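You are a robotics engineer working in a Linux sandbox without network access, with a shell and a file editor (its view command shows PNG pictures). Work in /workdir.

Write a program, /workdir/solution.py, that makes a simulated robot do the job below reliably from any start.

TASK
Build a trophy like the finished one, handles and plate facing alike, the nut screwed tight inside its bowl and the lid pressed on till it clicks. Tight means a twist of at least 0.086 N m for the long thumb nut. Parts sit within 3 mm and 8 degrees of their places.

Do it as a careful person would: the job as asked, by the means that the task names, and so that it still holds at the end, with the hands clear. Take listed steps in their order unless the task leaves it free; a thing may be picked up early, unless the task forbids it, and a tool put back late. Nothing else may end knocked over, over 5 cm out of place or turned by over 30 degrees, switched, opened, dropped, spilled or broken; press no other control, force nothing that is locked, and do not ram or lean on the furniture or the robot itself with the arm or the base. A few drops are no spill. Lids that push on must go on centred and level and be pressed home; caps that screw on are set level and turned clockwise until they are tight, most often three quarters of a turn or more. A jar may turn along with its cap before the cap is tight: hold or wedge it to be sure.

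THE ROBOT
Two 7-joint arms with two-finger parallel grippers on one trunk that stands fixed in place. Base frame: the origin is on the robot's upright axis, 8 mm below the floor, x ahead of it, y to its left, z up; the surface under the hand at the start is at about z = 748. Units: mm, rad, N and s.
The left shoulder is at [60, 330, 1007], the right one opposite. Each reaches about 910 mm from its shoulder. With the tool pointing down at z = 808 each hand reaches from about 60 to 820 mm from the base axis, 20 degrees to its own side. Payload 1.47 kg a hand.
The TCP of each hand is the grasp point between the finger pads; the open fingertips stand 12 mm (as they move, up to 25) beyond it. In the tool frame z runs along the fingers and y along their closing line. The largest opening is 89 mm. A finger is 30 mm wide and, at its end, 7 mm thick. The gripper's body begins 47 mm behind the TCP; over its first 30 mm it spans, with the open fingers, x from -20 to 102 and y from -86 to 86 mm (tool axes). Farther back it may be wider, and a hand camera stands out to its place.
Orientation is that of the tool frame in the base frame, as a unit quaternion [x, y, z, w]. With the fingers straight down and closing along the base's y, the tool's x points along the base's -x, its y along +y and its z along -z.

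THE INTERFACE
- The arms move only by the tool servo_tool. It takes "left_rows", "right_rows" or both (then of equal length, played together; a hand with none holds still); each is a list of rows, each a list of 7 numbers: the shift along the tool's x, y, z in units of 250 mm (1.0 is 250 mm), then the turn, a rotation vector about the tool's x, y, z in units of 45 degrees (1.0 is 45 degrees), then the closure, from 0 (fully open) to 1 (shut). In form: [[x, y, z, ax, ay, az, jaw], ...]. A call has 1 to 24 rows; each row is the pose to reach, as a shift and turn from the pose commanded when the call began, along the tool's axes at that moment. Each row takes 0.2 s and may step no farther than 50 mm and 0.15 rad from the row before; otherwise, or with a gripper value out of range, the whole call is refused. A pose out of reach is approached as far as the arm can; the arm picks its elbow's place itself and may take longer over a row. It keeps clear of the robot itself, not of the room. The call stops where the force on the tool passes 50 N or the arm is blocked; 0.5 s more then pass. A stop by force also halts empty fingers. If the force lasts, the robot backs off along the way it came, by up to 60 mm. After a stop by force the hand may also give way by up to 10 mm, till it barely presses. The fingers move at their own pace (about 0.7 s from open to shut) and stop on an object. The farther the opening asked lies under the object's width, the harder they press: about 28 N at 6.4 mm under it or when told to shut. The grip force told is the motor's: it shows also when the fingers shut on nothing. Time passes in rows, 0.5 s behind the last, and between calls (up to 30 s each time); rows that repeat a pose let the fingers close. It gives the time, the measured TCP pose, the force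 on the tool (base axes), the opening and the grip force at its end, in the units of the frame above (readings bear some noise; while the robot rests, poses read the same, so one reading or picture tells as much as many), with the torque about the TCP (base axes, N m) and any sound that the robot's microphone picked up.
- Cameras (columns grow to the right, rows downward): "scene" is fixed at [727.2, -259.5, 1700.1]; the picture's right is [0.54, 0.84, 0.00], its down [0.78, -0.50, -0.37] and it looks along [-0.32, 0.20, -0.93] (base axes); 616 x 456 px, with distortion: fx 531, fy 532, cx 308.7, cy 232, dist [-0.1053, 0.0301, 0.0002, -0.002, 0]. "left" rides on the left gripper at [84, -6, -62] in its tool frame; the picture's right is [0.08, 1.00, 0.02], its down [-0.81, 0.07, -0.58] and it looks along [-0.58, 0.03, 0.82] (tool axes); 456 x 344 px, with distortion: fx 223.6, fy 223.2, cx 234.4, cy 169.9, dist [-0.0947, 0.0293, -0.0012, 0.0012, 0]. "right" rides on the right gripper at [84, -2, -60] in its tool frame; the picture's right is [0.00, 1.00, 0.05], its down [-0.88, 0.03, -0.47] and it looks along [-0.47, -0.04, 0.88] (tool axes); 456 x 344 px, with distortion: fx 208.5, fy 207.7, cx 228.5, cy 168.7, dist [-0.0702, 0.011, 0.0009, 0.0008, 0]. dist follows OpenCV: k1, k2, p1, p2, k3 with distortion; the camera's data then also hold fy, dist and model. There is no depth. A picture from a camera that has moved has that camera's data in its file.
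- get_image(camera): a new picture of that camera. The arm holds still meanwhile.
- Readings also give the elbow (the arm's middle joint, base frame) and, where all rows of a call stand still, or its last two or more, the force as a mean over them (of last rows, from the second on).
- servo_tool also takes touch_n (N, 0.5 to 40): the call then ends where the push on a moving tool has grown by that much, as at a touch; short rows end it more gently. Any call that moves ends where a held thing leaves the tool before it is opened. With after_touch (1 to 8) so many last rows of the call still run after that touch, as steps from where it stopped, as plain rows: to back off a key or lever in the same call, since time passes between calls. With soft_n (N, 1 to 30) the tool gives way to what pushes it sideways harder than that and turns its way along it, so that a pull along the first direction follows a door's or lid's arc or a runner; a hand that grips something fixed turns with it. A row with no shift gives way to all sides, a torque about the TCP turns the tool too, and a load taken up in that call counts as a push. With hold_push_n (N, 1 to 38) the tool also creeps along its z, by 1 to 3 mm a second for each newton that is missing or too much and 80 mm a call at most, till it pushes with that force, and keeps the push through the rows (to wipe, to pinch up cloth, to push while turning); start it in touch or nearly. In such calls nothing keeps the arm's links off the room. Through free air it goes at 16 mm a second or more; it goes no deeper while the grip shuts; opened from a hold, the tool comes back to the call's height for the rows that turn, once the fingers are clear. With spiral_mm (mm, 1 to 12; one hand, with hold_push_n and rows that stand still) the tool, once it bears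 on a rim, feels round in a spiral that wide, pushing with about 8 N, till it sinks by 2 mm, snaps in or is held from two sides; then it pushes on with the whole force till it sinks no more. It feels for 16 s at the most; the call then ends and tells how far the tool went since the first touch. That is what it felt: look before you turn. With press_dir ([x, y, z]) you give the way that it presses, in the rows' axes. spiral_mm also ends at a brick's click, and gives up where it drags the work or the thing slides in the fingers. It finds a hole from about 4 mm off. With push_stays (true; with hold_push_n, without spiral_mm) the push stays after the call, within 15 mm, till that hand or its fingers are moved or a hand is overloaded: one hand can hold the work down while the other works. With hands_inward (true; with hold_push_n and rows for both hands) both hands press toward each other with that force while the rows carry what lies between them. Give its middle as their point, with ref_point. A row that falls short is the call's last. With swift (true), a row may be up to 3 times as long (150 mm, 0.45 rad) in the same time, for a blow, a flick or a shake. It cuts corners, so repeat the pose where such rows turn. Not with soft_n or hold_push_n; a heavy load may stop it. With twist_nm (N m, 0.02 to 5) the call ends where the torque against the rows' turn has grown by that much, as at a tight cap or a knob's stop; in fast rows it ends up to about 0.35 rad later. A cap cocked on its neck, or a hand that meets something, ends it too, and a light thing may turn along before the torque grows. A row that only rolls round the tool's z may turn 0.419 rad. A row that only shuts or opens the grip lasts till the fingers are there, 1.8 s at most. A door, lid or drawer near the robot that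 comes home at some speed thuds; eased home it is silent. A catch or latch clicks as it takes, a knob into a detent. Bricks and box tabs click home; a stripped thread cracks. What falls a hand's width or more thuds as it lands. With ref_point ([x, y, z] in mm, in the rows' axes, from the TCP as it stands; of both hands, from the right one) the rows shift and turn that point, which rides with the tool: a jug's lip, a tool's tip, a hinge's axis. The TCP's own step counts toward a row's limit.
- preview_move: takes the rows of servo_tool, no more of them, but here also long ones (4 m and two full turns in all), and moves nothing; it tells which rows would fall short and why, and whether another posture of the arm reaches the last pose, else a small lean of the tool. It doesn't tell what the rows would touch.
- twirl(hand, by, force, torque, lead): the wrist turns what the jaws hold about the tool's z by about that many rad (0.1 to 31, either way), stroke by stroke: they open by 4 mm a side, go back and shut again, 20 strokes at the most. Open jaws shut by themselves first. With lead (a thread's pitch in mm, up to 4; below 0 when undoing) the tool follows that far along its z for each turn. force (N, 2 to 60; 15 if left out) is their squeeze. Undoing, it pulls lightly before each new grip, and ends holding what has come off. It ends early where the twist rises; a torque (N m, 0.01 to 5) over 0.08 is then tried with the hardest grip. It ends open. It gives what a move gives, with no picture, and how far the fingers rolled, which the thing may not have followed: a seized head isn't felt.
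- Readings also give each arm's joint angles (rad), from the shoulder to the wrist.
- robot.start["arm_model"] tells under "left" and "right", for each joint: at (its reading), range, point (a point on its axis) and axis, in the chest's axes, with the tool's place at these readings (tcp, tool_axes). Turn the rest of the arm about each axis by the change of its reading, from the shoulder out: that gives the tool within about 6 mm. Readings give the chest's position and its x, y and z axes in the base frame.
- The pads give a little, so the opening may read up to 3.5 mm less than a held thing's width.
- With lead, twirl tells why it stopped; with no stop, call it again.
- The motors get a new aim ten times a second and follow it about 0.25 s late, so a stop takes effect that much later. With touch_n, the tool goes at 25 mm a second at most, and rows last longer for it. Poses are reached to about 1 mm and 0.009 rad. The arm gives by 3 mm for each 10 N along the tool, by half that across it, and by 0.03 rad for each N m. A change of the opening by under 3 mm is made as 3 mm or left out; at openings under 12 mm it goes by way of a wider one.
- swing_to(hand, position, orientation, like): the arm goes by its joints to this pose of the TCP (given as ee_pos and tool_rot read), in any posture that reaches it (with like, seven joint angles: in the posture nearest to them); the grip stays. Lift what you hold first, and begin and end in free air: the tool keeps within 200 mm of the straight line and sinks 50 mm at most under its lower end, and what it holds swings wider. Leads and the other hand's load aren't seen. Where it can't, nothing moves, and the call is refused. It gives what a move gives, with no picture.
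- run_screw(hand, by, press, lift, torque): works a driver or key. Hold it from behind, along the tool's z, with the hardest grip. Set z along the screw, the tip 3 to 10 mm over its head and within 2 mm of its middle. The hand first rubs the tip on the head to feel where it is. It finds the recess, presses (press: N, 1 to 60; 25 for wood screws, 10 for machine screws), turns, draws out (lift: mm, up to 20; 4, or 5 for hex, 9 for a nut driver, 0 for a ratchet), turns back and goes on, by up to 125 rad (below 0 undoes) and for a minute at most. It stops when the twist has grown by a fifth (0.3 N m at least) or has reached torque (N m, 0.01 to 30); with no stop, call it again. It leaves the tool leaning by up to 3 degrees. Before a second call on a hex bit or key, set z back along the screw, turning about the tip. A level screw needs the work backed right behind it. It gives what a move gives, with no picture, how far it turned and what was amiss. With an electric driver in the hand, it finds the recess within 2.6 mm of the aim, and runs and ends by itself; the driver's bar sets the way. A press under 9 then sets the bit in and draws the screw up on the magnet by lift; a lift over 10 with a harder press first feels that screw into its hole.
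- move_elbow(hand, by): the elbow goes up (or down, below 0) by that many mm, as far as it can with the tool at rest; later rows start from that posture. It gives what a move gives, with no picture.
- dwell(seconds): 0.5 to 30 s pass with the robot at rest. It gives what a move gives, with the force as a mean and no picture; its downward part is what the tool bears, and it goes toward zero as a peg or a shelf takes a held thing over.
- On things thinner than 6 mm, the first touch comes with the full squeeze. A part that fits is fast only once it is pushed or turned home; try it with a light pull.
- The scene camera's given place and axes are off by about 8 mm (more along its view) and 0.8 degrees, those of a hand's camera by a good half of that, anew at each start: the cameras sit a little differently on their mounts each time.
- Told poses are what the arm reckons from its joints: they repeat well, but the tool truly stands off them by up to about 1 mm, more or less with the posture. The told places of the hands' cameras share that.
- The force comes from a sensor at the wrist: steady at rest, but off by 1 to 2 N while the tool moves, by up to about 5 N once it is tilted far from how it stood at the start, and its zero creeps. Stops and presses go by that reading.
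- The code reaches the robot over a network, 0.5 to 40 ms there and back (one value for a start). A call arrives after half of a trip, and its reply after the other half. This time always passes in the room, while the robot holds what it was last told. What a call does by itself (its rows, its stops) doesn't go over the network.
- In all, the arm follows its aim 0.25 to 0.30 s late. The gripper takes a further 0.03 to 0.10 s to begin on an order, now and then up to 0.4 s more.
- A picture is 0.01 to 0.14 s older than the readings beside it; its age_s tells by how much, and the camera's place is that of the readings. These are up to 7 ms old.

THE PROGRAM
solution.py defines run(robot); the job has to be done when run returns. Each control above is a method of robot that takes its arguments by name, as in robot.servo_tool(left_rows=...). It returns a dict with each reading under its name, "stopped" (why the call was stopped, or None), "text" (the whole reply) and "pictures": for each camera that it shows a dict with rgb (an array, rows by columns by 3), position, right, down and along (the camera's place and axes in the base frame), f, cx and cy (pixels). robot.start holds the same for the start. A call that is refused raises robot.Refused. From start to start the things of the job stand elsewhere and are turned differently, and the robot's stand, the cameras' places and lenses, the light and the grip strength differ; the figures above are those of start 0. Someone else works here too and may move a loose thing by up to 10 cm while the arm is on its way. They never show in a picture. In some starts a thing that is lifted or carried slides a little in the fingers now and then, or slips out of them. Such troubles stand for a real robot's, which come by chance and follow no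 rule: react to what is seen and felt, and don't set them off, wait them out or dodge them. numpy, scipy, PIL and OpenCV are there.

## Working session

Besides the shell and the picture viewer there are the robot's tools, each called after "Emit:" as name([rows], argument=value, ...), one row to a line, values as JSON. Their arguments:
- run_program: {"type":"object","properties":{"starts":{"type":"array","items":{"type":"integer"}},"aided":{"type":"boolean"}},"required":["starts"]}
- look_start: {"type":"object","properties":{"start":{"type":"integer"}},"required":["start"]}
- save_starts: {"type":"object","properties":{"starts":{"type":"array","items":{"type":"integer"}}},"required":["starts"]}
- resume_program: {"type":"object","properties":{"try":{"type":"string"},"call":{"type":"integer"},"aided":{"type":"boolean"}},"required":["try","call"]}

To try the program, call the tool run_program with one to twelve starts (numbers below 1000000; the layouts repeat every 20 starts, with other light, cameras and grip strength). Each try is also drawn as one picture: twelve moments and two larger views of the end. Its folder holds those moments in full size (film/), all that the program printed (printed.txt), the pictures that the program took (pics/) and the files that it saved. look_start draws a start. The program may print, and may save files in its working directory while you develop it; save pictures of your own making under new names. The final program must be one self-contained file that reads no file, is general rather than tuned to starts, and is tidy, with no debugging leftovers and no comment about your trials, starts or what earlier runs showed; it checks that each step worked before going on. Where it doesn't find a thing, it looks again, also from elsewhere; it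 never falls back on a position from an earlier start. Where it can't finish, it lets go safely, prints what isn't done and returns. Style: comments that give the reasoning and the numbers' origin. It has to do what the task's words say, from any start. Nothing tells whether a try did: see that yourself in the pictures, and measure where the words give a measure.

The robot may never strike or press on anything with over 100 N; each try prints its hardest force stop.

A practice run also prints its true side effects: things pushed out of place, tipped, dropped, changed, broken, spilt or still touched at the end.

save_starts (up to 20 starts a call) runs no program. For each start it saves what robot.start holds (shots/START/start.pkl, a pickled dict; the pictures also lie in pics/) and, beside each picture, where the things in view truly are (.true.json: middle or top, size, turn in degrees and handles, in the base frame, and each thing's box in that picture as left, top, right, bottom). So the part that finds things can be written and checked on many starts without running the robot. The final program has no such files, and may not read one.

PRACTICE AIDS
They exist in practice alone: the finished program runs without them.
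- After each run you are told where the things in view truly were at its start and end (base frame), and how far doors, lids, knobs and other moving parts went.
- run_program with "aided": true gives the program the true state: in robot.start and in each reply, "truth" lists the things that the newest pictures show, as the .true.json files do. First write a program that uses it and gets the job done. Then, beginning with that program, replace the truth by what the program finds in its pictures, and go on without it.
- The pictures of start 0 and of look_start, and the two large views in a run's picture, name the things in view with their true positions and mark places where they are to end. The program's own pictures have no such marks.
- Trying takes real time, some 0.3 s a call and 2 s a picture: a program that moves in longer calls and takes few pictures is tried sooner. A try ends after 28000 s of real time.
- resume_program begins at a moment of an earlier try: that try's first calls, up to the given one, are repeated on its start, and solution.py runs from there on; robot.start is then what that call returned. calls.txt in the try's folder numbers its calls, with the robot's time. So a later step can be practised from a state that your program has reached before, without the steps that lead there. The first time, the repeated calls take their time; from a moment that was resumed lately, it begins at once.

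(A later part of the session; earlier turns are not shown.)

```bash
cd /workdir && cat dev/p1_geom.py dev/p2_vision.py
```

```text
"""Builds the trophy: plate, plinth, collar, column, collar, stem, bowl, nut, lid.

Everything is found by fitting the outlines of known shapes to the edges in the hand
cameras' pictures, because polished metal has no steady colour. Each part is looked at
again before it is gripped, in the hand, and in its place. Units: mm, rad, N.
"""
import collections
import contextlib
import functools
import itertools

import cv2
import numpy as np
from scipy.spatial import ConvexHull
from scipy.spatial.transform import Rotation

# ------------------------------------------------------------------------- poses

inv, norm, rad = np.linalg.inv, np.linalg.norm, np.radians
X, Y, Z = np.eye(3)


def pose(position=(0, 0, 0), axes=np.eye(3)):
    """A pose is a 4 x 4 matrix."""
    matrix = np.eye(4)
    matrix[:3, :3], matrix[:3, 3] = axes, position
    return matrix


def turn(vector):
    return pose(axes=cv2.Rodrigues(np.asarray(vector, float))[0])


def turn_of(matrix):
    return Rotation.from_matrix(matrix[:3, :3]).as_rotvec()


def moved(matrix, points):
    return np.asarray(points) @ matrix[:3, :3].T + matrix[:3, 3]


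def unit(vectors):
    return vectors / np.maximum(norm(vectors, axis=-1, keepdims=True), 1e-9)


def heading(vector):
    return np.arctan2(vector[1], vector[0])


def wrapped(angle, period=2 * np.pi):
    return (angle + period / 2) % period - period / 2


# ------------------------------------------------------------------------ shapes

class Shape:
    """A rigid body made of convex pieces, with rings (the rims of holes) drawn on it."""

    def __init__(self, pieces, rings=(), spacing=2.5, shortest_edge=0.0):
        self.pieces = [np.asarray(piece, float) for piece in pieces]
        self.rings, self.spacing, self.shortest_edge = list(rings), spacing, shortest_edge
        self.corners = np.vstack(self.pieces)
        self.middle = (self.corners.min(0) + self.corners.max(0)) / 2
        self.radius = norm(self.corners - self.middle, axis=1).max()
        self.hulls = [ConvexHull(piece) for piece in self.pieces]
        planes = [np.unique(hull.equations.round(4), axis=0) for hull in self.hulls]
        self.planes = np.vstack(planes).astype(np.float32)
        self.first_plane = np.cumsum([0] + [len(p) for p in planes[:-1]])

    def edges(self):
        """Points on all edges: place, stretch of edge, and the two faces' normals."""
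        lines = []
        for hull in self.hulls:
            normals = hull.equations[:, :3]
            for face, k in np.ndindex(hull.neighbors.shape):
                other = hull.neighbors[face, k]
                if face < other and normals[face] @ normals[other] < 0.9999:
                    ends = hull.points[np.delete(hull.simplices[face], k)]
                    lines.append((*ends, normals[face], normals[other]))
        for radius, height, facing in self.rings:
            ring = revolved([(radius, height)], 16 if radius < 10 else 32)
            lines += [(a, b, facing * Z, unit(facing * Z - 0.9 * unit((a + b) * (X + Y))))
                      for a, b in zip(ring, np.roll(ring, 1, 0))]
        samples = []
        for a, b, left, right in lines:
            if norm(b - a) > self.shortest_edge:
                count = max(1, round(norm(b - a) / self.spacing))
                samples += [(a + (b - a) * (k + 0.5) / count, (b - a) / count, left, right)
                            for k in range(count)]
        points, _, left, right = samples = np.array(samples).transpose(1, 0, 2)
        # Where two pieces meet flush, the body goes on beyond one face: no edge shows.
        beyond = [self.distance(points + a * left + b * right) < 0
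                  for a, b in ((0.3, -0.1), (-0.1, 0.3), (0.3, 0.3))]
        return samples[:, ~(beyond[0] | beyond[1]) | beyond[2]].copy()

    def skin(self):
        """Points about 3 mm apart along the corners and diagonals of all faces."""
        points = np.vstack([np.linspace(a, b, 2 + int(norm(b - a) / 3))
                            for hull in self.hulls for face in hull.points[hull.simplices]
                            for a, b in itertools.combinations(face, 2)])
        return points[np.unique(points // 2, axis=0, return_index=True)[1]]

    def outline(self, eye):
        """The creases and silhouettes that the eye sees, as points and stretches."""
        points, stretch, left, right = self.edges
        sight = eye - points
        front_left, front_right = (left * sight).sum(1) > 0, (right * sight).sum(1) > 0
        crease = (left * right).sum(1) < 0.77                  # bent by over 40 degrees
        drawn = np.flatnonzero((front_left != front_right) | (crease & front_left))
        drawn = drawn[~self.hides(points[drawn], eye)]
        # On a round surface the facets' edges zigzag; its true silhouette doesn't.
        along = unit(np.cross((left + right)[drawn], sight[drawn]))
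        smooth = along * (along * stretch[drawn]).sum(1, keepdims=True)
        return points[drawn], np.where(crease[drawn, None], stretch[drawn], smooth)

    def over_faces(self, points):
        return np.float32(points) @ self.planes[:, :3].T + self.planes[:, 3]

    def hides(self, points, eye, grown=-0.15):
        """Which points' lines of sight pass through the body."""
        start = self.over_faces(points) - np.float32(grown)
        fall = start - (self.over_faces(eye) - np.float32(grown))
        crossing = start / np.where(fall == 0, np.float32(-1e-6), fall)
        enters = np.maximum.reduceat(np.where(fall > 0, crossing, 0), self.first_plane, 1)
        leaves = np.minimum.reduceat(np.where(fall > 0, 1, crossing), self.first_plane, 1)
        return (enters < leaves).any(1)

    def distance(self, points):
        """How far points lie outside the body; an underestimate beyond its corners."""
        return np.maximum.reduceat(self.over_faces(points), self.first_plane, 1).min(1)


def box(xs, ys, zs):
    return np.array(list(itertools.product(xs, ys, zs)), float)


def revolved(profile, facets=32):
    """The corners of a profile of (radius, height) pairs turned about z."""
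    angles = np.arange(facets) * 2 * np.pi / facets
    return np.array([(r * np.cos(a), r * np.sin(a), z) for r, z in profile for a in angles])


def slab(outline, thickness):
    """The corners of an outline of (x, z) pairs given a thickness along y."""
    return np.array([(x, y, z) for x, z in outline for y in (-thickness / 2, thickness / 2)])


def mirrored(pieces, axis=X):
    return pieces + [piece * (1 - 2 * axis) for piece in pieces]


def star(outer, inner, height, thickness):
    def corner(k):
        radius = inner if k % 2 else outer
        return radius * np.sin(k * np.pi / 5), height + radius * np.cos(k * np.pi / 5)
    return [slab([corner(k - 1), corner(k), corner(k + 1), (0, height)], thickness)
            for k in range(0, 10, 2)]


# Sizes are measured in rectified close-ups. A part's origin is the middle of its foot.
TRAY_FLOOR = 4.0
BASE_TOP = 30.0
ROD = np.array([0.0, 14.0, 0.0])        # the rod's axis on the base
ROD_TOP = 148.7
SLOT = np.array([0.0, -43.0, BASE_TOP])  # where the plate stands, its lettering toward -y
POST_HEIGHT = 16.0
HOLE = 3.7

POST = [box(xs, SLOT[1] + np.array(ys), (BASE_TOP, BASE_TOP + POST_HEIGHT))
        for xs, ys in (((26, 36), (-4.8, 4.8)),)]
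HANDLE = [slab(outline, 3.2) for outline in (
    [(26, 12), (25, 15), (42, 18), (41, 21)], [(42, 18), (41, 21), (44.6, 21), (44.6, 32), (41, 32)],
    [(44.6, 32), (41, 32), (41, 35), (29, 33), (29, 30)])]
TRAY_CORNER = np.array([(x, y, z) for z in (1, 13.5) for x, y in (
    (100.2, 73), (103.2, 73), (101, 81), (93, 83.2), (93, 80.2))])
SHAPES = {
    "tray": Shape(mirrored([box((100.2, 103.2), (-73, 73), (1, 13.5))])
                  + mirrored([box((-93, 93), (80.2, 83.2), (1, 13.5))] + mirrored([TRAY_CORNER]), Y),
                  spacing=8, shortest_edge=50),
    "base": Shape([box((-45, 45), (-55, 55), (0, BASE_TOP)),
                   ROD + revolved([(2.6, BASE_TOP), (2.6, 132)], 12),
                   ROD + revolved([(3, 132), (3, ROD_TOP)], 12)] + mirrored(POST), spacing=3.5),
    "plate": Shape([box((-30.5, 30.5), (-1.5, 1.5), (0, 32))]),
    "plinth": Shape([box((-26.5, 26.5), (-26.5, 26.5), (0, 14))], [(HOLE, 14, 1), (HOLE, 0, -1)]),
    "collar": Shape([revolved([(20.4, 0), (21, 4), (20.1, 8)])], [(HOLE, 8, 1), (HOLE, 0, -1)]),
    "column": Shape([revolved([(15.6, 0), (15.6, 42)])], [(HOLE, 42, 1), (HOLE, 0, -1)]),
    "stem": Shape([revolved([(16.7, 0), (16.2, 2), (7, 9.5)]),
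                   revolved([(6.5, 9), (10.3, 14.5), (7.5, 19)], 16),
                   revolved([(7.5, 18.5), (12.1, 24)])], [(HOLE, 24, 1), (HOLE, 0, -1)]),
    "bowl": Shape([revolved([(11, 0), (17, 5), (23, 12), (27, 21), (29, 36)])]
                  + mirrored(HANDLE), [(26.5, 36, 1), (HOLE, 0, -1)]),
    "nut": Shape([revolved([(8, 0), (8, 40)], 20)], spacing=2),
    "lid": Shape([revolved([(25.5, 0), (25.5, 5)]),
                  revolved([(28.7, 5), (25.5, 12), (18.5, 20), (7, 28)])] + star(17.5, 8, 43.5, 7)),
}

# The finished trophy from the bottom up, with the height of each part's foot. The nut
# bears on the bowl's 11 mm floor, and the lid's 5 mm spigot goes down inside the bowl.
STACK = [("plinth", 30), ("collar", 44), ("column", 52), ("collar", 94), ("stem", 102),
         ("bowl", 126), ("nut", 137), ("lid", 156.5)]
PLACES = [("plate", pose(SLOT))] + [(name, pose(ROD + height * Z)) for name, height in STACK]
# The finished trophy is known by its round parts, and kept clear of however it is turned.
SHAPES["finished trophy"] = Shape([piece + height * Z for name, height in STACK[1:] if name != "nut"
                                   for piece in SHAPES[name].pieces if len(piece) > 16], spacing=4)
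SHAPES["keep-out"] = Shape([revolved([(83, 0), (83, 30), (66, 62)]),
                            revolved([(46, 0), (46, 165), (18, 220)])])

# A lying nut's flanks mirror the table. What shows is the band within 45 degrees of its top.
NUT_GLEAM = Shape([revolved([(5.8, 0.3), (5.8, 39.7)], 16) - 2.3 * X], spacing=2)

# The turn about its own z after which a thing has the same outline; the rest are round.
PERIOD = {"base": 2 * np.pi, "tray": np.pi, "plate": np.pi, "bowl": np.pi, "lid": np.pi,
          "plinth": np.pi / 2}
# How things lie when they don't stand upright, as turns in degrees.
FALLEN = {"nut": [90 * Y], "column": [90 * Y], "stem": [101 * Y, 180 * Y], "plate": [90 * X],
          "plinth": [90 * X], "bowl": [180 * X, 75 * X], "lid": [120 * X, 120 * Y]}


def grounded(shape, lean):
    """A shape's pose when it is turned like lean and rests with its middle over the origin."""
    leaning = pose(axes=lean[:3, :3]) @ pose(-shape.middle)
    return pose(-moved(leaning, shape.corners)[:, 2].min() * Z) @ leaning


def resting_poses(name, fallen=False):
    """The ways that a thing can rest at the origin, with their ends about 4 mm apart."""
    poses = []
    for lean in [0 * X] + (FALLEN.get(name, []) if fallen else []):
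        rest = grounded(SHAPES[name], turn(rad(lean)))
        period = 2 * np.pi if 0 < norm(lean) < 180 else PERIOD.get(name, 0)
        count = 1 + int(period * norm(moved(rest, SHAPES[name].corners)[:, :2], axis=1).max() / 4)
        poses += [turn(k * period / count * Z) @ rest for k in range(count)]
    return poses


OPEN = 89.0
PALM = box((-25, 25), (-45, 45), (-77, -47))


def fingertip(width):
    """How far the tips stand beyond the TCP: they swing on 55 mm links, 12 mm when open."""
    return np.sqrt(55 ** 2 - (width / 2 - 9) ** 2) - 30.0


def finger_pieces(width):
    """Both fingers from the tips back, and the links that they swing on."""
    y, z = width / 2, fingertip(width)
    return mirrored([
        box((-15, 15), (y, y + 7), (z - 24, z)),
        box((-15, 15), (y, y + 11), (z - 40, z - 24)),
        np.vstack([box((-14, 14), (y + 3, y + 18), (z - 38,)),
                   box((-14, 14), (y + 3, y + 38), (z - 58, z - 68))]),
        np.vstack([box((-18, 18), (y + 3, y + 38), (z - 60,)), box((-18, 18), (12, 46), (-91,))]),
    ], Y)


class OpenFingers:
    """The silhouette of the open fingers as the hand's own camera sees it."""

    @staticmethod
    def outline(_eye):
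        corners = OPEN / 2 * Y + [(-15, 0.4, -24), (-15, 0.4, 11), (11, 0.4, 11), (14, 2.5, 11),
                                  (14, 8.2, 11), (14, 8.2, -4), (14, 9.2, -6), (14, 9.2, -28)]
        ends = np.array(mirrored([np.vstack([
            np.linspace(a, b, round(norm(b - a)), endpoint=False)
            for a, b in zip(corners, corners[1:])])], Y))
        return np.vstack(ends[:, 1:] + ends[:, :-1]) / 2, np.vstack(np.diff(ends, axis=1))


class Thing:
    """A shape at a pose in the base frame; support tells how well the pictures agree."""

    def __init__(self, name, at):
        self.name, self.shape, self.pose, self.support = name, SHAPES[name], at, 0.0

    @property
    def looks(self):
        return NUT_GLEAM if self.name == "nut" and self.pose[2, 0] < -0.9 else self.shape

    @property
    def upright(self):
        return self.pose[2, 2] > 0.9

    @property
    def middle(self):
        return moved(self.pose, self.shape.middle)

    @property
    def corners(self):
        return moved(self.pose, self.shape.corners)

    def distance(self, points):
        return self.shape.distance(moved(inv(self.pose), points))


# ---------------------------------------------------------------------- pictures

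class View:
    """One picture. A hand's camera sits at the tool's pose times the arm's mount."""

    def __init__(self, picture, arm, width):
        self.arm, self.width = arm, width
        self.tool = told_pose(picture) @ inv(arm.told_mount)
        # cx and cy count from the picture's corner, OpenCV from the first pixel's middle.
        lens = np.array([[picture["f"], 0, picture["cx"] - 0.5],
                         [0, picture.get("fy", picture["f"]), picture["cy"] - 0.5], [0, 0, 1]])
        # Undoing the distortion spreads the picture, so it gets a margin of 20 pixels.
        self.lens = lens + np.outer((20, 20, 0), Z)
        rows, columns = picture["rgb"].shape[:2]
        u, v = cv2.initUndistortRectifyMap(lens, np.array(picture.get("dist", [0.0] * 5)), None,
                                           self.lens, (columns + 40, rows + 40), cv2.CV_32F)
        self.rgb = cv2.remap(picture["rgb"], u, v, cv2.INTER_CUBIC, None, cv2.BORDER_REPLICATE)
        # Slopes of the logarithm don't depend on exposure; the offset tames dark grain.
        level = np.log(self.rgb.astype(np.float32) + np.float32(0.3 * self.rgb.mean()))
        level = cv2.GaussianBlur(level, (0, 0), 0.6)
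        self.slopes = [cv2.Sobel(level, -1, dx, 1 - dx, scale=1 / 8) for dx in (1, 0)]
        self.framed = (u > 2) & (u < columns - 3) & (v > 2) & (v < rows - 3)
        self.framed[[0, -1]] = self.framed[:, [0, -1]] = False
        hand = finger_pieces(width) + [PALM]
        self.open = self.framed & ~self.silhouette(hand, self.tool, 3)     # shows the room

    @property
    def camera(self):
        return self.tool @ self.arm.mount

    @property
    def matrix(self):
        return self.lens @ inv(self.camera)[:3]

    def project(self, points):
        rays = moved(self.matrix, points)
        return rays[..., :2] / np.maximum(rays[..., 2:], 1.0)

    def silhouette(self, pieces, at, grown=0):
        mask = np.zeros(self.rgb.shape[:2], np.uint8)
        for piece in pieces:
            pixels = np.clip(self.project(moved(at, piece)), -3000, 3000)
            cv2.fillConvexPoly(mask, cv2.convexHull(np.int32(pixels * 8 + 0.5)), 1, shift=3)
        kernel = cv2.getStructuringElement(cv2.MORPH_ELLIPSE, (2 * abs(grown) + 1,) * 2)
        return (cv2.dilate if grown > 0 else cv2.erode)(mask, kernel) > 0

    def outline(self, shape, at, others=(), mask=None):
        """What shows of a shape's outline: its points, their pixels, the normals in the
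        picture, the pixels along those per mm of shift, and each stretch's length."""
        eye = self.camera[:3, 3]
        points, stretch = shape.outline(moved(inv(at), eye))
        points, stretch = moved(at, points), stretch @ at[:3, :3].T
        across = unit(np.cross(stretch, points - eye))
        pixels, ahead, aside = self.project(np.array([points, points + stretch, points + across]))
        normals = unit((ahead - pixels)[:, ::-1] * (1, -1))
        gain = across * ((aside - pixels) * normals).sum(1, keepdims=True)
        lengths = norm(ahead - pixels, axis=1)
        seen = lookup(self.open if mask is None else mask, pixels) & (lengths > 0.2)
        for other in others:
            if seen.any() and self.may_hide(other, points[seen]):
                back = inv(other.pose)
                seen[seen] = ~other.shape.hides(moved(back, points[seen]), moved(back, eye))
        return points[seen], pixels[seen], normals[seen], gain[seen], lengths[seen]

    def may_hide(self, thing, points):
        eye = self.camera[:3, 3]
        passing = norm(np.cross(unit(points - eye), thing.middle - eye), axis=1)
        return passing.min() < thing.shape.radius

    def nearest_edges(self, pixels, normals, reach):
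        """Along each normal: the offset of the likeliest edge, and its clarity (0 to 1)."""
        steps = np.arange(-reach - 0.5, reach + 0.6, 0.5)
        lines = np.float32(pixels[:, None] + steps[:, None] * normals[:, None])
        dx, dy = (cv2.remap(slope, lines, None, cv2.INTER_CUBIC) for slope in self.slopes)
        nx, ny = normals.T[:, :, None, None]
        across, along = norm(dx * nx + dy * ny, axis=2), norm(dx * ny - dy * nx, axis=2)
        before, here, after = across[:, :-2], across[:, 1:-1], across[:, 2:]
        clear = clarity(here, along[:, 1:-1]) * (here >= before) * (here > after)
        merit = clear * here ** 0.3 * np.exp(-(steps[1:-1] / reach) ** 2 * 1.5)
        best = np.arange(len(pixels)), merit.argmax(1)
        bend = np.minimum((before + after - 2 * here)[best], -1e-6)
        between = np.clip((before - after)[best] / (4 * bend), -0.25, 0.25)
        return steps[1:-1][best[1]] + between, clear[best]

    def edge_maps(self):
        """For 8 directions of the normal: the clarity of edges nearby, from 0 to 100."""
        maps = []
        for angle in np.arange(8) * np.pi / 8:
            across, along = (norm(self.slopes[0] * np.float32(np.cos(a))
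                                  + self.slopes[1] * np.float32(np.sin(a)), axis=2)
                             for a in (angle, angle + np.pi / 2))
            maps.append(cv2.GaussianBlur(100 * clarity(across, along), (0, 0), 0.7))
        return np.uint8(maps)

    def uncovered(self, things):
        """Where the picture shows the room, but none of these things."""
        pieces = [moved(thing.pose, piece) for thing in things for piece in thing.shape.pieces]
        return self.open & ~self.silhouette(pieces, pose(), 2)

    def scan(self, shape, at, shifts, weights):
        """For each shift of a shape: the tallies of outline on an edge and in view."""
        points, _, normals, gain, lengths = self.outline(shape, at, mask=np.ones((1, 1), bool))
        ends = np.cumsum(lengths)
        picked = np.searchsorted(ends, (np.arange(48) + 0.5) / 48 * ends[-1])
        directions = np.rint(heading(normals[picked].T) * 8 / np.pi).astype(np.int32) % 8
        rays = (np.float32(moved(self.matrix, points[picked]).T)[:, :, None]
                + np.float32(self.matrix[:, :3] @ shifts.T)[:, None])
        rows, columns = weights.shape
        u, v = (np.int32(np.clip(ray / np.maximum(rays[2], 1) + 0.5, 0, size - 1))
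                for ray, size in zip(rays, (columns, rows)))
        pixels = v * columns + u
        seen = np.float32(weights.take(pixels))
        clear = self.edge_maps.take(pixels + directions[:, None] * weights.size) * seen / 100
        return tally_terms(gain[picked]) * np.float32(ends[-1] / 48) @ np.float32([clear, seen > 0])


def told_pose(picture):
    axes = np.array([picture["right"], picture["down"], picture["along"]]).T
    return pose(picture["position"], Rotation.from_matrix(axes).as_matrix())


def lookup(image, pixels):
    """The image at the pixels, or at its border for those beyond it."""
    limit = image.shape[1] - 1, image.shape[0] - 1
    index = np.clip(pixels + 0.5, 0, limit).astype(int)
    return image[index[..., 1], index[..., 0]]


def clarity(across, along):
    """0 for grain and for edges over 27 degrees off the expected way, up to 1 for clear ones."""
    strength = np.maximum(across - 2 * along, 0) ** 2
    return strength / (strength + 0.02 ** 2)


def tally_terms(gain):
    """A tally sums an outline's length, and the same by the way that it faces."""
    doubled = 2 * heading(gain.T)
    return np.float32([np.ones(len(gain)), np.cos(doubled), np.sin(doubled)])


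def worth(tally):
    """The length of an outline that faces all ways. Parallel lines alone are worth nothing,
    since every pencil and table edge has them."""
    return np.sqrt(np.maximum(tally[0] ** 2 - tally[1] ** 2 - tally[2] ** 2, 0))


# How far a fit may expect a pose to be off: shifts (mm), then turns (rad), in base axes.
RESTING = (20, 20, 0.01, 1e-4, 1e-4, 0.5)
UPRIGHT = (20, 20, 5, 1e-4, 1e-4, 0.5)
SEATED = (1, 1, 0.01, 1e-4, 1e-4, 0.1)
KNOWN = (0.15, 0.15, 0.01, 1e-4, 1e-4, 0.003)
HELD = (3, 0.1, 0.1, 1e-4, 0.003, 0.01)        # with y along the jaws' closing line


def evidence(view, shape, at, reach, others=(), mask=None):
    """Weighted equations for the shift of a shape's outline points, and the tallies of
    outline (pixels) that lies on an edge and that shows at all."""
    points, pixels, normals, gain, lengths = view.outline(shape, at, others, mask)
    if len(points) < 5:
        return np.zeros((0, 3)), np.zeros((0, 3)), np.zeros(0), np.zeros((2, 3))
    zoom = max(1, np.median(norm(gain, axis=1)) / 1.7)   # close up, the shapes' own errors show
    offsets, clear = view.nearest_edges(pixels, normals, round(reach * zoom))
    weights = np.sqrt(lengths * clear / (1 + (offsets / (0.3 * reach * zoom)) ** 2)) / zoom
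    matched = lengths * clear / (1 + (offsets / (1.2 * zoom)) ** 4)
    tallies = [matched, lengths] @ tally_terms(gain).T
    return points, gain * weights[:, None], offsets * weights, tallies


def twist_terms(points, gain, frame):
    """The equations' terms for a shift and a turn along the axes of a frame."""
    return np.hstack([gain @ frame[:3, :3], np.cross(points - frame[:3, 3], gain) @ frame[:3, :3]])


def nudged(at, frame, step):
    return frame @ pose(step[:3]) @ turn(step[3:]) @ inv(frame) @ at


def fit(thing, views, give=RESTING, reaches=(4, 3, 2, 2), others=(), axes=np.eye(3)):
    """Moves a thing until its outline lies on the pictures' edges; returns it."""
    stiffness, total = 1 / np.square(give), np.zeros(6)
    for reach in reaches:
        frame = pose(thing.middle, axes)
        points, gain, offsets, tallies = zip(*(
            evidence(view, thing.looks, thing.pose, reach, others) for view in views))
        terms = twist_terms(np.vstack(points), np.vstack(gain), frame)
        step = np.linalg.solve(terms.T @ terms + np.diag(stiffness),
                               terms.T @ np.concatenate(offsets) - stiffness * total)
        if thing.name not in PERIOD:                 # a round thing's spin doesn't show
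            axis = thing.pose[:3, 2] @ axes
            step[3:] -= axis * (axis @ step[3:])
        thing.pose, total = nudged(thing.pose, frame, step), total + step
        matched, shown = map(worth, sum(tallies))
        thing.support = matched / (shown + 10)       # a few pixels alone prove nothing
    return thing


def fit_turned(name, at, views, give, others):
    """The best fit of an upright thing at a place, however it may be turned there."""
    return max((fit(Thing(name, at @ rest), views, give, (3, 2, 2), others)
                for rest in resting_poses(name)), key=lambda thing: thing.support)


def seeing(views, point, count):
    """The nearest views that show a point."""
    showing = [view for view in views if lookup(view.open, view.project(point))]
    return sorted(showing, key=lambda view: norm(view.camera[:3, 3] - point))[:count]


def colours(view, points):
    """The logarithm of the colour at points, relative to the table's wood; NaN if hidden."""
    pixels = view.project(points)
    colour = np.log(lookup(view.rgb, pixels) + 8.0) - view.arm.wood
    return np.where(lookup(view.open, pixels)[..., None], colour, np.nan)


def typical(samples):
    """The median of what isn't NaN; NaN where nothing was seen."""
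    return np.ma.median(np.ma.masked_invalid(samples), 0).filled(np.nan)


# The least and the most blueness (blue over green) and lightness, as colours() counts
# them, with room to spare for glare. What isn't listed is of brass.
TINTS = {"base": ((-0.15, -0.3), (0.6, 1.5)), "plinth": ((-0.15, -3), (0.7, 0.1)),
         "column": ((0.4, -2), (2.5, 0.5)), "nut": ((-0.05, -0.45), (0.7, 1.5)),
         "tray": ((-3, -3), (3, 3)), "finished trophy": ((-3, -3), (3, 3))}
BRASS = ((-3, -3), (0.0, 1.5))


def likeness(thing, views):
    """The support of the outline, lessened where the colour inside it is wrong."""
    inside = (thing.corners + thing.middle) / 2
    _, green, blue = np.nan_to_num(typical(np.vstack([colours(view, inside) for view in views])))
    tint = np.array([blue - green, green])
    return thing.support / (1 + 4 * norm(tint - np.clip(tint, *TINTS.get(thing.name, BRASS))))


def search(name, views, spots, rests, others=(), give=RESTING, count=10):
    """The likeliest poses of a thing that rests on one of the spots, the best first."""
    # Edges where other things stand count half: they may well be theirs.
    weights = {view: np.float32(0.5) * view.open * (1 + np.uint8(view.uncovered(others)))
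               for view in views}
    scores, ways = np.zeros(len(spots)), np.zeros(len(spots), int)
    tiles = (spots - spots.min(0, initial=1e4))[:, :2] // 160 @ (1000, 1)
    for tile in np.unique(tiles):                 # an outline hardly changes within a tile
        members = np.flatnonzero(tiles == tile)
        centre = spots[members].mean(0)
        nearest = seeing(views, centre, 5)
        for way, rest in enumerate(rests if nearest else ()):
            thing = Thing(name, pose(centre) @ rest)
            matched, shown = map(worth, sum(
                view.scan(thing.looks, thing.pose, spots[members] - centre, weights[view])
                for view in nearest))
            score = matched / (shown + 0.2 * shown.max() + 20)
            better = score > scores[members]
            scores[members[better]], ways[members[better]] = score[better], way
    found = []
    while len(found) < count and scores.any():
        best = scores.argmax()
        scores[norm((spots - spots[best])[:, :2], axis=1) < 7] = 0
        thing = Thing(name, pose(spots[best]) @ rests[ways[best]])
        nearest = seeing(views, spots[best], 8)
        if nearest:
            thing.support = likeness(fit(thing, nearest, give, others=others), nearest)
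            thing.support *= min(len(nearest), 3) / min(len(views), 3)   # one view may deceive
            found.append(thing)
    return sorted(found, key=lambda thing: -thing.support)
```

```bash
cd /workdir && cat dev/p3_find.py dev/p4_arm.py
```

```text
# --------------------------------------------------------------------- the bench

NOMINAL_TABLE = 745.0      # the robot stands up to about 15 mm higher or lower than this
SEEN = 0.4                 # real things get a support of 0.45 to 0.9, look-alikes up to 0.4
DISTINCT = ["bowl", "lid", "plinth", "column", "collar", "stem", "plate", "nut"]
SHARP = ["bowl", "plinth", "column", "collar"]     # their edges are fit to calibrate by


class Setback(Exception):
    """A step didn't work out."""


def grid(step, height):
    """Points all over the part of the table that the arms can reach."""
    return np.stack(np.broadcast_arrays(np.arange(200, 850, step)[:, None],
                                        np.arange(-750, 750, step), height), -1).astype(float)


def aim_camera(view):
    """Corrects a camera's told place roughly, by where it sees its own open fingers."""
    steps = np.arange(-16.0, 17)
    shifts = box(steps, steps, 2 * steps)          # the error is largest along the view
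    matched, shown = view.scan(OpenFingers, view.tool, shifts @ view.camera[:3, :3].T, view.framed)[:, 0]
    view.arm.mount = view.arm.mount @ pose(-shifts[(matched / (shown + 100)).argmax()])


def calibrate(fingers, views, things):
    """Fits both cameras' mounts, the things' places and their common height all at once:
    the fingers fix where a camera sits, and views from all sides fix where it looks.
    Returns by how much the things, and so the table, rose."""
    arms = [view.arm for view in fingers]
    give = np.array(([5] * 3 + [0.006] * 3) * 2 + [10] + [10, 10, 0.2] * len(things))
    total = np.zeros(len(give))
    for reach in (6, 4, 3, 2, 2):
        normal, pull = np.diag(give ** -2), -total * give ** -2
        sights = [(view, None) for view in fingers] + [
            (view, k) for k, thing in enumerate(things) for view in seeing(views, thing.middle, 12)]
        for view, k in sights:
            columns = [6 * arms.index(view.arm) + axis for axis in range(6)]
            if k is None:
                points, gain, offsets, _ = evidence(view, OpenFingers, view.tool, reach, (), view.framed)
                terms, weight = -twist_terms(points, gain, view.camera), 10
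            else:
                points, gain, offsets, _ = evidence(view, things[k].shape, things[k].pose, reach)
                own = twist_terms(points, gain, pose(things[k].middle))[:, (2, 0, 1, 5)]
                terms, weight = np.hstack([-twist_terms(points, gain, view.camera), own]), 1
                columns += [12, 13 + 3 * k, 14 + 3 * k, 15 + 3 * k]
            normal[np.ix_(columns, columns)] += weight * terms.T @ terms
            pull[columns] += weight * terms.T @ offsets
        step = np.linalg.solve(normal, pull)
        total += step
        for arm, change in zip(arms, step[:12].reshape(2, 6)):
            arm.mount = nudged(arm.mount, arm.mount, change)
        for thing, (x, y, yaw) in zip(things, step[13:].reshape(-1, 3)):
            thing.pose = nudged(thing.pose, pose(thing.middle), (x, y, step[12], 0, 0, yaw))
    return total[12]


def bore(view, nut, height):
    """How much an end of a lying nut varies from left to right: the bore is dark with a
    gleam in it, while the closed end is plain."""
    rows = moved(nut.pose, height * Z) + np.arange(-4.0, 1.1, 0.5)[:, None, None] * Z
    across = np.outer(np.arange(-4.0, 5), unit(np.cross(Z, nut.pose[:3, 2])))
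    return np.nan_to_num(colours(view, rows + across).mean(2)).std(1).max()


def lettering(view, plate, side):
    """How busy a face of the plate is along its lines: letters, or else a smooth mirror."""
    lines = box(np.arange(-20.0, 21), (1.5 * side,), np.arange(8.0, 25)).reshape(41, -1, 3)
    lightness = np.nan_to_num(colours(view, moved(plate.pose, lines))[..., 0])
    return np.median(abs(np.diff(lightness, axis=0)).mean(1))


class Bench:
    """The table and the things on it, as the pictures show them."""

    def __init__(self, fingers, views):
        self.table, self.trays, self.parts, self.base = NOMINAL_TABLE, [], [], None
        for view in fingers:
            aim_camera(view)
            spots = grid(12, self.table)[20:45].reshape(-1, 3)       # mostly bare wood
            view.arm.wood = view.arm.wood + typical(np.vstack([
                colours(other, spots) for other in views if other.arm is view.arm]))
        self.find_trays(views, np.arange(-21.0, 22, 3))
        self.table = np.mean([tray.pose[2, 3] for tray in self.trays])
        self.table += calibrate(fingers, views, self.settle(self.trays))
        models = search("finished trophy", views, grid(3, self.table).reshape(-1, 3), [pose()])
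        self.keep_out = [Thing("keep-out", it.pose) for it in models[:1] if it.support > 0.35]
        self.take_stock(views, [name for name, _ in PLACES])
        sharp = [part for part in self.parts if part.name in SHARP]
        self.table += calibrate(fingers, views, [self.base] + sharp)
        for thing in self.settle(self.trays + self.parts):
            fit(thing, seeing(views, thing.middle, 8))

    def others(self, without=None):
        return [thing for thing in self.trays + self.keep_out + [self.base] + self.parts
                if thing is not without]

    def named(self, name):
        return [part for part in self.parts if part.name == name]

    def forget(self, name):
        self.parts = [part for part in self.parts if part.name != name]

    def find_trays(self, views, heights):
        """The reddest and the bluest patch give the trays, and their rims the exact places."""
        spots, steps = grid(4, self.table), np.arange(-21.0, 22, 3)
        mosaic = np.nan_to_num(typical([colours(view, spots) for view in views]))
        trays = []
        for hue in ((1, -1, 0), (-1, 0, 1)):
            tinted = mosaic @ hue > cv2.blur(mosaic @ hue, (30, 30)).max() / 2
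            patches = cv2.connectedComponents(np.uint8(tinted))[1]
            patch = spots[patches == 1 + np.bincount(patches.ravel())[1:].argmax()]
            middle = (*cv2.minAreaRect(np.float32(patch[:, :2]))[0], self.table)
            trays += search("tray", views, middle + box(steps, steps, heights),
                            resting_poses("tray"), give=UPRIGHT if heights.any() else RESTING)[:1]
        if all(tray.support < SEEN for tray in trays):
            raise Setback("the trays can't be found")
        self.trays = trays

    def floor(self, points):
        """The points, moved up or down onto the table, a tray's floor or the base."""
        points = points * (X + Y) + self.table * Z
        levels = [(tray, (103, 83), TRAY_FLOOR) for tray in self.trays]
        if self.base:
            levels.append((self.base, (45, 55), BASE_TOP))
        for thing, half_size, height in levels:
            inside = (abs(moved(inv(thing.pose), points))[..., :2] < half_size).all(-1)
            points[inside, 2] = self.table + height
        return points

    def settle(self, things):
        for thing in things:
            if thing in self.trays:
                thing.pose[2, 3] = self.table
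            else:
                thing.pose[2, 3] += self.floor(thing.middle)[2] - thing.corners[:, 2].min()
        return things

    def take_stock(self, views, names, fallen=()):
        """Finds the base and the named parts, the most distinct ones first."""
        spots = self.floor(grid(3, self.table).reshape(-1, 3))
        spots = spots[np.min([norm(spots - tray.middle, axis=1) for tray in self.trays], 0) < 350]
        for thing in self.keep_out:
            spots = spots[thing.distance(spots + Z) > 0]
        if not self.base or fit(self.base, seeing(views, self.base.middle, 8)).support < SEEN:
            found = search("base", views, spots * (X + Y) + self.table * Z, resting_poses("base"),
                           self.trays + self.keep_out)
            if not found or found[0].support < 0.3:           # parts on it hide some of it
                raise Setback("the base can't be found")
            self.base = self.base or found[0]
            self.base.pose = found[0].pose
        self.parts, self.felt = [], []             # felt: where fingers met something unseen
        for name in sorted(names, key=DISTINCT.index):
            rests = resting_poses(name, name in ("nut", *fallen))
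            found = search(name, views, self.floor(spots), rests, self.others())
            trace("stock", name, *found[:2])
            found = [part for part in found if part.support > SEEN and not any(
                other.distance(part.middle[None]) < 0 for other in self.others())]
            for part in found[:1]:
                if part.upright:                   # the search makes little of handles and star
                    part = fit_turned(name, part.pose, seeing(views, part.middle, 8), RESTING,
                                      self.others())
                self.parts.append(part)

    def map_surface(self, views):
        """Edges that no known thing explains are clutter; smooth wood is room to put things."""
        spots = self.floor(grid(2.5, self.table))
        samples = []
        for view in views:
            pixels = view.project(spots + 5 * Z)
            rough = lookup(norm(np.dstack(view.slopes), axis=2), pixels)
            seen = lookup(view.uncovered(self.others()), pixels)
            samples.append(np.where(seen[..., None], np.dstack([rough, colours(view, spots)]), np.nan))
        rough, red, green, blue = np.nan_to_num(typical(samples), nan=-9).transpose(2, 0, 1)
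        self.clutter = spots[rough > 0.06] + 14 * Z           # as high as the trays' pegs
        bare = (rough < 0.05) & (abs(green) < 0.35) & (abs(red - blue) < 0.2)
        room = 2.5 * cv2.distanceTransform(cv2.medianBlur(np.uint8(bare), 5), cv2.DIST_L2, 5)
        self.bare = np.dstack([spots, room])[::4, ::4].reshape(-1, 4)

    def obstacles(self, without=None):
        return np.vstack([moved(thing.pose, thing.shape.skin) for thing in self.others(without)]
                         + self.felt)


# ---------------------------------------------------------------------- the arms

# A swing may sink by 50 mm, and still has to pass over a 218 mm trophy.
CRUISE = NOMINAL_TABLE + 305


def tool_pose(position, yaw, tilt=0.0):
    """Fingers down and the camera toward yaw; a tilt above 0 then raises the camera."""
    return pose(position) @ turn(yaw * Z) @ turn(np.pi * X) @ turn(tilt * Y)


def raised(at, height):
    return pose(height * Z) @ at


def between(start, end, step):
    """Poses on the way from start to end, no more than step mm and 0.12 rad apart."""
    change = inv(start) @ end
    shift, twist = change[:3, 3], turn_of(change)
    count = 1 + int(max(norm(shift) / step, norm(twist) / 0.12))
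    return [start @ pose(shift * k / count) @ turn(twist * k / count) for k in range(1, count + 1)]


# Behind the fingers, as the other hand's camera shows it: the gripper's body, its cable
# plug, the camera, its strut and the wrist.
HAND = [np.vstack([box((-27, 27), (-46, 46), (-47,)), box((-38, 38), (-54, 54), (-160,))]),
        box((-62, -30), (-25, 25), (-128, -86)),
        slab([(69, -64), (102, -47), (128, -95), (90, -115)], 52),
        box((30, 115), (-22, 22), (-132, -100)),
        revolved([(55, -300), (55, -160)], 8)]


@functools.cache
def hand_shape(opening, width, lift):
    """The space that the hand sweeps as it closes to a width and as it is lifted."""
    fingers = map(np.vstack, zip(finger_pieces(opening), finger_pieces(width)))
    return Shape([np.vstack([piece, piece + lift]) for piece in [*fingers, *HAND]])


def room(at, points, opening=OPEN, width=OPEN):
    """The gap between the points and a hand that comes straight down to this pose."""
    shape = hand_shape(opening, width, tuple(np.round(50 * at[2, :3]) * 5))
    points = moved(inv(at), points)
    near = ((points > shape.corners.min(0) - 30) & (points < shape.corners.max(0) + 30)).all(1)
    return shape.distance(points[near]).min(initial=30)


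class Arm:
    """One arm with its gripper and its camera."""

    def __init__(self, robot, hand):
        self.robot, self.hand, self.reading = robot, hand, robot.start
        self.side = 1 if hand == "left" else -1
        model = robot.start["arm_model"][hand]
        chest = pose(robot.start["chest position"], np.transpose(robot.start["chest axes"]))
        self.points, self.axes = moved(chest, model["point"]), model["axis"] @ chest[:3, :3].T
        self.model_angles, self.ranges = np.array(model["at"]), np.array(model["range"])
        self.model_tool = chest @ pose(model["tcp"], np.transpose(model["tool_axes"]))
        self.ranges[3] = 0.4, 2.9              # the elbow: from straight to tightly folded
        self.aim, self.opening = self.tool, OPEN       # rows count from the commanded pose
        self.told_mount = self.mount = inv(self.tool) @ told_pose(robot.start["pictures"][hand])
        self.wood, self.shunned, self.heard_click = np.zeros(3), [], False

    def read(self, name):
        return np.array(self.reading[f"{self.hand}_{name}"])

    @property
    def tool(self):
        return pose(self.read("ee_pos"), Rotation.from_quat(self.read("tool_rot")).as_matrix())

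    @property
    def width(self):
        return float(self.read("grip_width"))

    def picture(self):
        return self.robot.get_image(camera=self.hand)["pictures"][self.hand]

    def view(self):
        return View(self.picture(), self, self.width)

    def forward(self, angles):
        """The tool's pose, and the joints' points and axes."""
        chain, points, axes = pose(), [], []
        for point, axis, change in zip(self.points, self.axes, angles - self.model_angles):
            points.append(moved(chain, point))
            axes.append(chain[:3, :3] @ axis)
            joint = turn(axis * change)
            joint[:3, 3] = point - joint[:3, :3] @ point
            chain = chain @ joint
        return chain @ self.model_tool, np.array(points), np.array(axes)

    def posture(self, at):
        """Joint angles for a pose, elbow up and 0.2 rad inside their ranges, or None."""
        wrist, shoulder = moved(at, -247 * Z), self.points[0]
        # The arm is 725 mm long up to the wrist, which must also clear the other shoulder.
        if norm(wrist - shoulder) > 725 or norm(wrist[:2] - shoulder[:2] * (1, -1)) < 220:
            return None
        bearing = heading(wrist - shoulder)
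        roll = wrapped(heading(at[:3, 1]) + np.pi / 2 - bearing)
        angles = np.array([bearing * self.axes[0, 2], 0, 0, 1.9, 0, 1.2, self.side * roll])
        freedom = np.array([1, 1, 0.15, 1, 1, 1, 1])   # the third joint would lower the elbow
        for _ in range(25):
            tool, points, axes = self.forward(angles)
            error = np.r_[(at - tool)[:3, 3] / 300, turn_of(at @ inv(tool))]
            if abs(error).max() < 2e-3:
                return angles
            effect = np.c_[np.cross(axes, tool[:3, 3] - points) / 300, axes].T * freedom
            step = freedom * (effect.T @ np.linalg.solve(effect @ effect.T + 1e-3 * np.eye(6), error))
            angles = np.clip(angles + step / max(1, abs(step).max() / 0.4),
                             self.ranges[:, 0] + 0.2, self.ranges[:, 1] - 0.2)
        return None

    def reaches(self, *poses):
        """Whether the joints allow these poses, and the robot hasn't balked at the like."""
        return not any(norm((at - other)[:2, 3]) < 80 and norm(turn_of(inv(at) @ other)) < 0.25
                       for at in poses for other in self.shunned
                       ) and all(self.posture(at) is not None for at in poses)

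    def within_reach(self, at):
        """The pose, drawn toward the shoulder as far as it must be."""
        inward = unit((self.points[0] - at[:3, 3]) * (X + Y))
        for pull in range(0, 300, 15):
            if self.posture(pose(pull * inward) @ at) is not None:
                return pose(pull * inward) @ at
        return at

    def climb(self, at, height):
        """The way up from a pose to a height."""
        rise = max(height - at[2, 3], 0)
        return [at] + [self.within_reach(step) for step in between(at, raised(at, rise), 40)]

    def command(self, control, **arguments):
        """Calls one of the robot's controls. Returns why it stopped early, or no words."""
        try:
            self.reading = control(**arguments)
        except self.robot.Refused as refusal:
            raise Setback(refusal) from refusal
        self.heard_click |= "heard: snap" in self.reading["text"]
        return self.reading["stopped"] or ""

    def servo(self, poses, **options):
        """One call with a row for each pose. Returns whether a touch ended it."""
        start = self.aim
        rows = np.array([[*change[:3, 3] / 250, *turn_of(change) / rad(45), 1 - self.opening / OPEN]
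                         for change in inv(start) @ np.array(poses)]).tolist()
        stopped = self.command(self.robot.servo_tool, **{f"{self.hand}_rows": rows}, **options)
        trace_call(self, poses[-1], options)
        if "row's line" in stopped:            # after a touch the aim stays on the line
            way = unit((poses[-1] - start)[:3, 3])
            self.aim = pose(way * (way @ (self.tool - start)[:3, 3])) @ start
            return True
        self.aim = self.tool if stopped or "hold_push_n" in options else poses[-1]
        if stopped and ("hold_push_n" not in options or "left the tool" in stopped):
            raise Setback(stopped)
        return False

    def follow(self, way, step=40.0, **options):
        """Moves through the poses, step mm a row. Returns whether a touch ended the move."""
        for _ in range(3):
            poses = [at for ends in zip([self.aim] + way, way) for at in between(*ends, step)]
            if any(self.servo(poses[k:k + 20], **options) for k in range(0, len(poses), 20)):
                return True
            error = inv(self.aim) @ self.tool
            if norm(error[:3, 3]) < 2.5 and norm(turn_of(error)) < 0.025:
                return False
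            self.aim, way = self.tool, way[-1:]       # a push leaves the true aim elsewhere
        self.shunned += way
        raise Setback("the arm fell short of its aim")

    def lower(self, height, step):
        """Goes down to a height, or till it bears on something: a mere brush doesn't last."""
        before = np.inf
        while before - self.aim[2, 3] > 1:
            before = self.aim[2, 3]
            if not self.follow([raised(self.aim, height - before)], step, touch_n=3.5):
                return False
        return True

    def set_jaws(self, opening):
        self.opening = opening
        self.servo([self.aim])

    def push_down(self, force, poses, **options):
        self.servo(poses, hold_push_n=force, press_dir=(-self.aim[2, :3]).tolist(), **options)

    def twirl(self, turns, torque):
        """Turns a nut of 1 mm pitch clockwise, or back below 0. Returns whether its twist
        rose to the torque."""
        way, left = float(np.sign(turns)), abs(float(turns)) * 2 * np.pi
        for _ in range(5):                     # a call gets through about three turns
            stopped = self.command(self.robot.twirl, hand=self.hand, by=way * min(left, 30),
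                                   force=20, torque=torque, lead=way)
            trace_call(self, self.aim, {})
            self.aim, self.opening = self.tool, self.width
            left -= abs(self.reading["fingers rolled"])
            if stopped or left < 0.5:
                break
        return "torque asked for" in stopped

    def swing(self, at):
        angles = self.posture(at)
        self.shunned.append(at)                # unless it gets there
        stopped = self.command(
            self.robot.swing_to, hand=self.hand, position=at[:3, 3].tolist(),
            orientation=Rotation.from_matrix(at[:3, :3]).as_quat().tolist(),
            like=(self.read("joint angles") if angles is None else angles).tolist())
        trace_call(self, at, {})
        if stopped:
            self.aim = self.tool
            raise Setback(stopped)
        self.aim = self.shunned.pop()

    def travel(self, at, opening=OPEN):
        """Takes the empty hand up, over everything, and down to a pose."""
        if self.aim[2, 3] < CRUISE - 15:
            self.follow(self.climb(self.aim, CRUISE)[1:])
        descent = self.climb(at, CRUISE)[::-1]
        self.swing(descent[0])
        if opening != self.opening or at[2, 3] < CRUISE:
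            self.opening = opening
            self.follow(descent)

    def park(self):
        """Out to its own side, where the other arm never comes."""
        parked = tool_pose((300, self.side * 520, 1100), self.side * 0.6)
        if not np.allclose(self.aim, parked):
            self.travel(parked)
```

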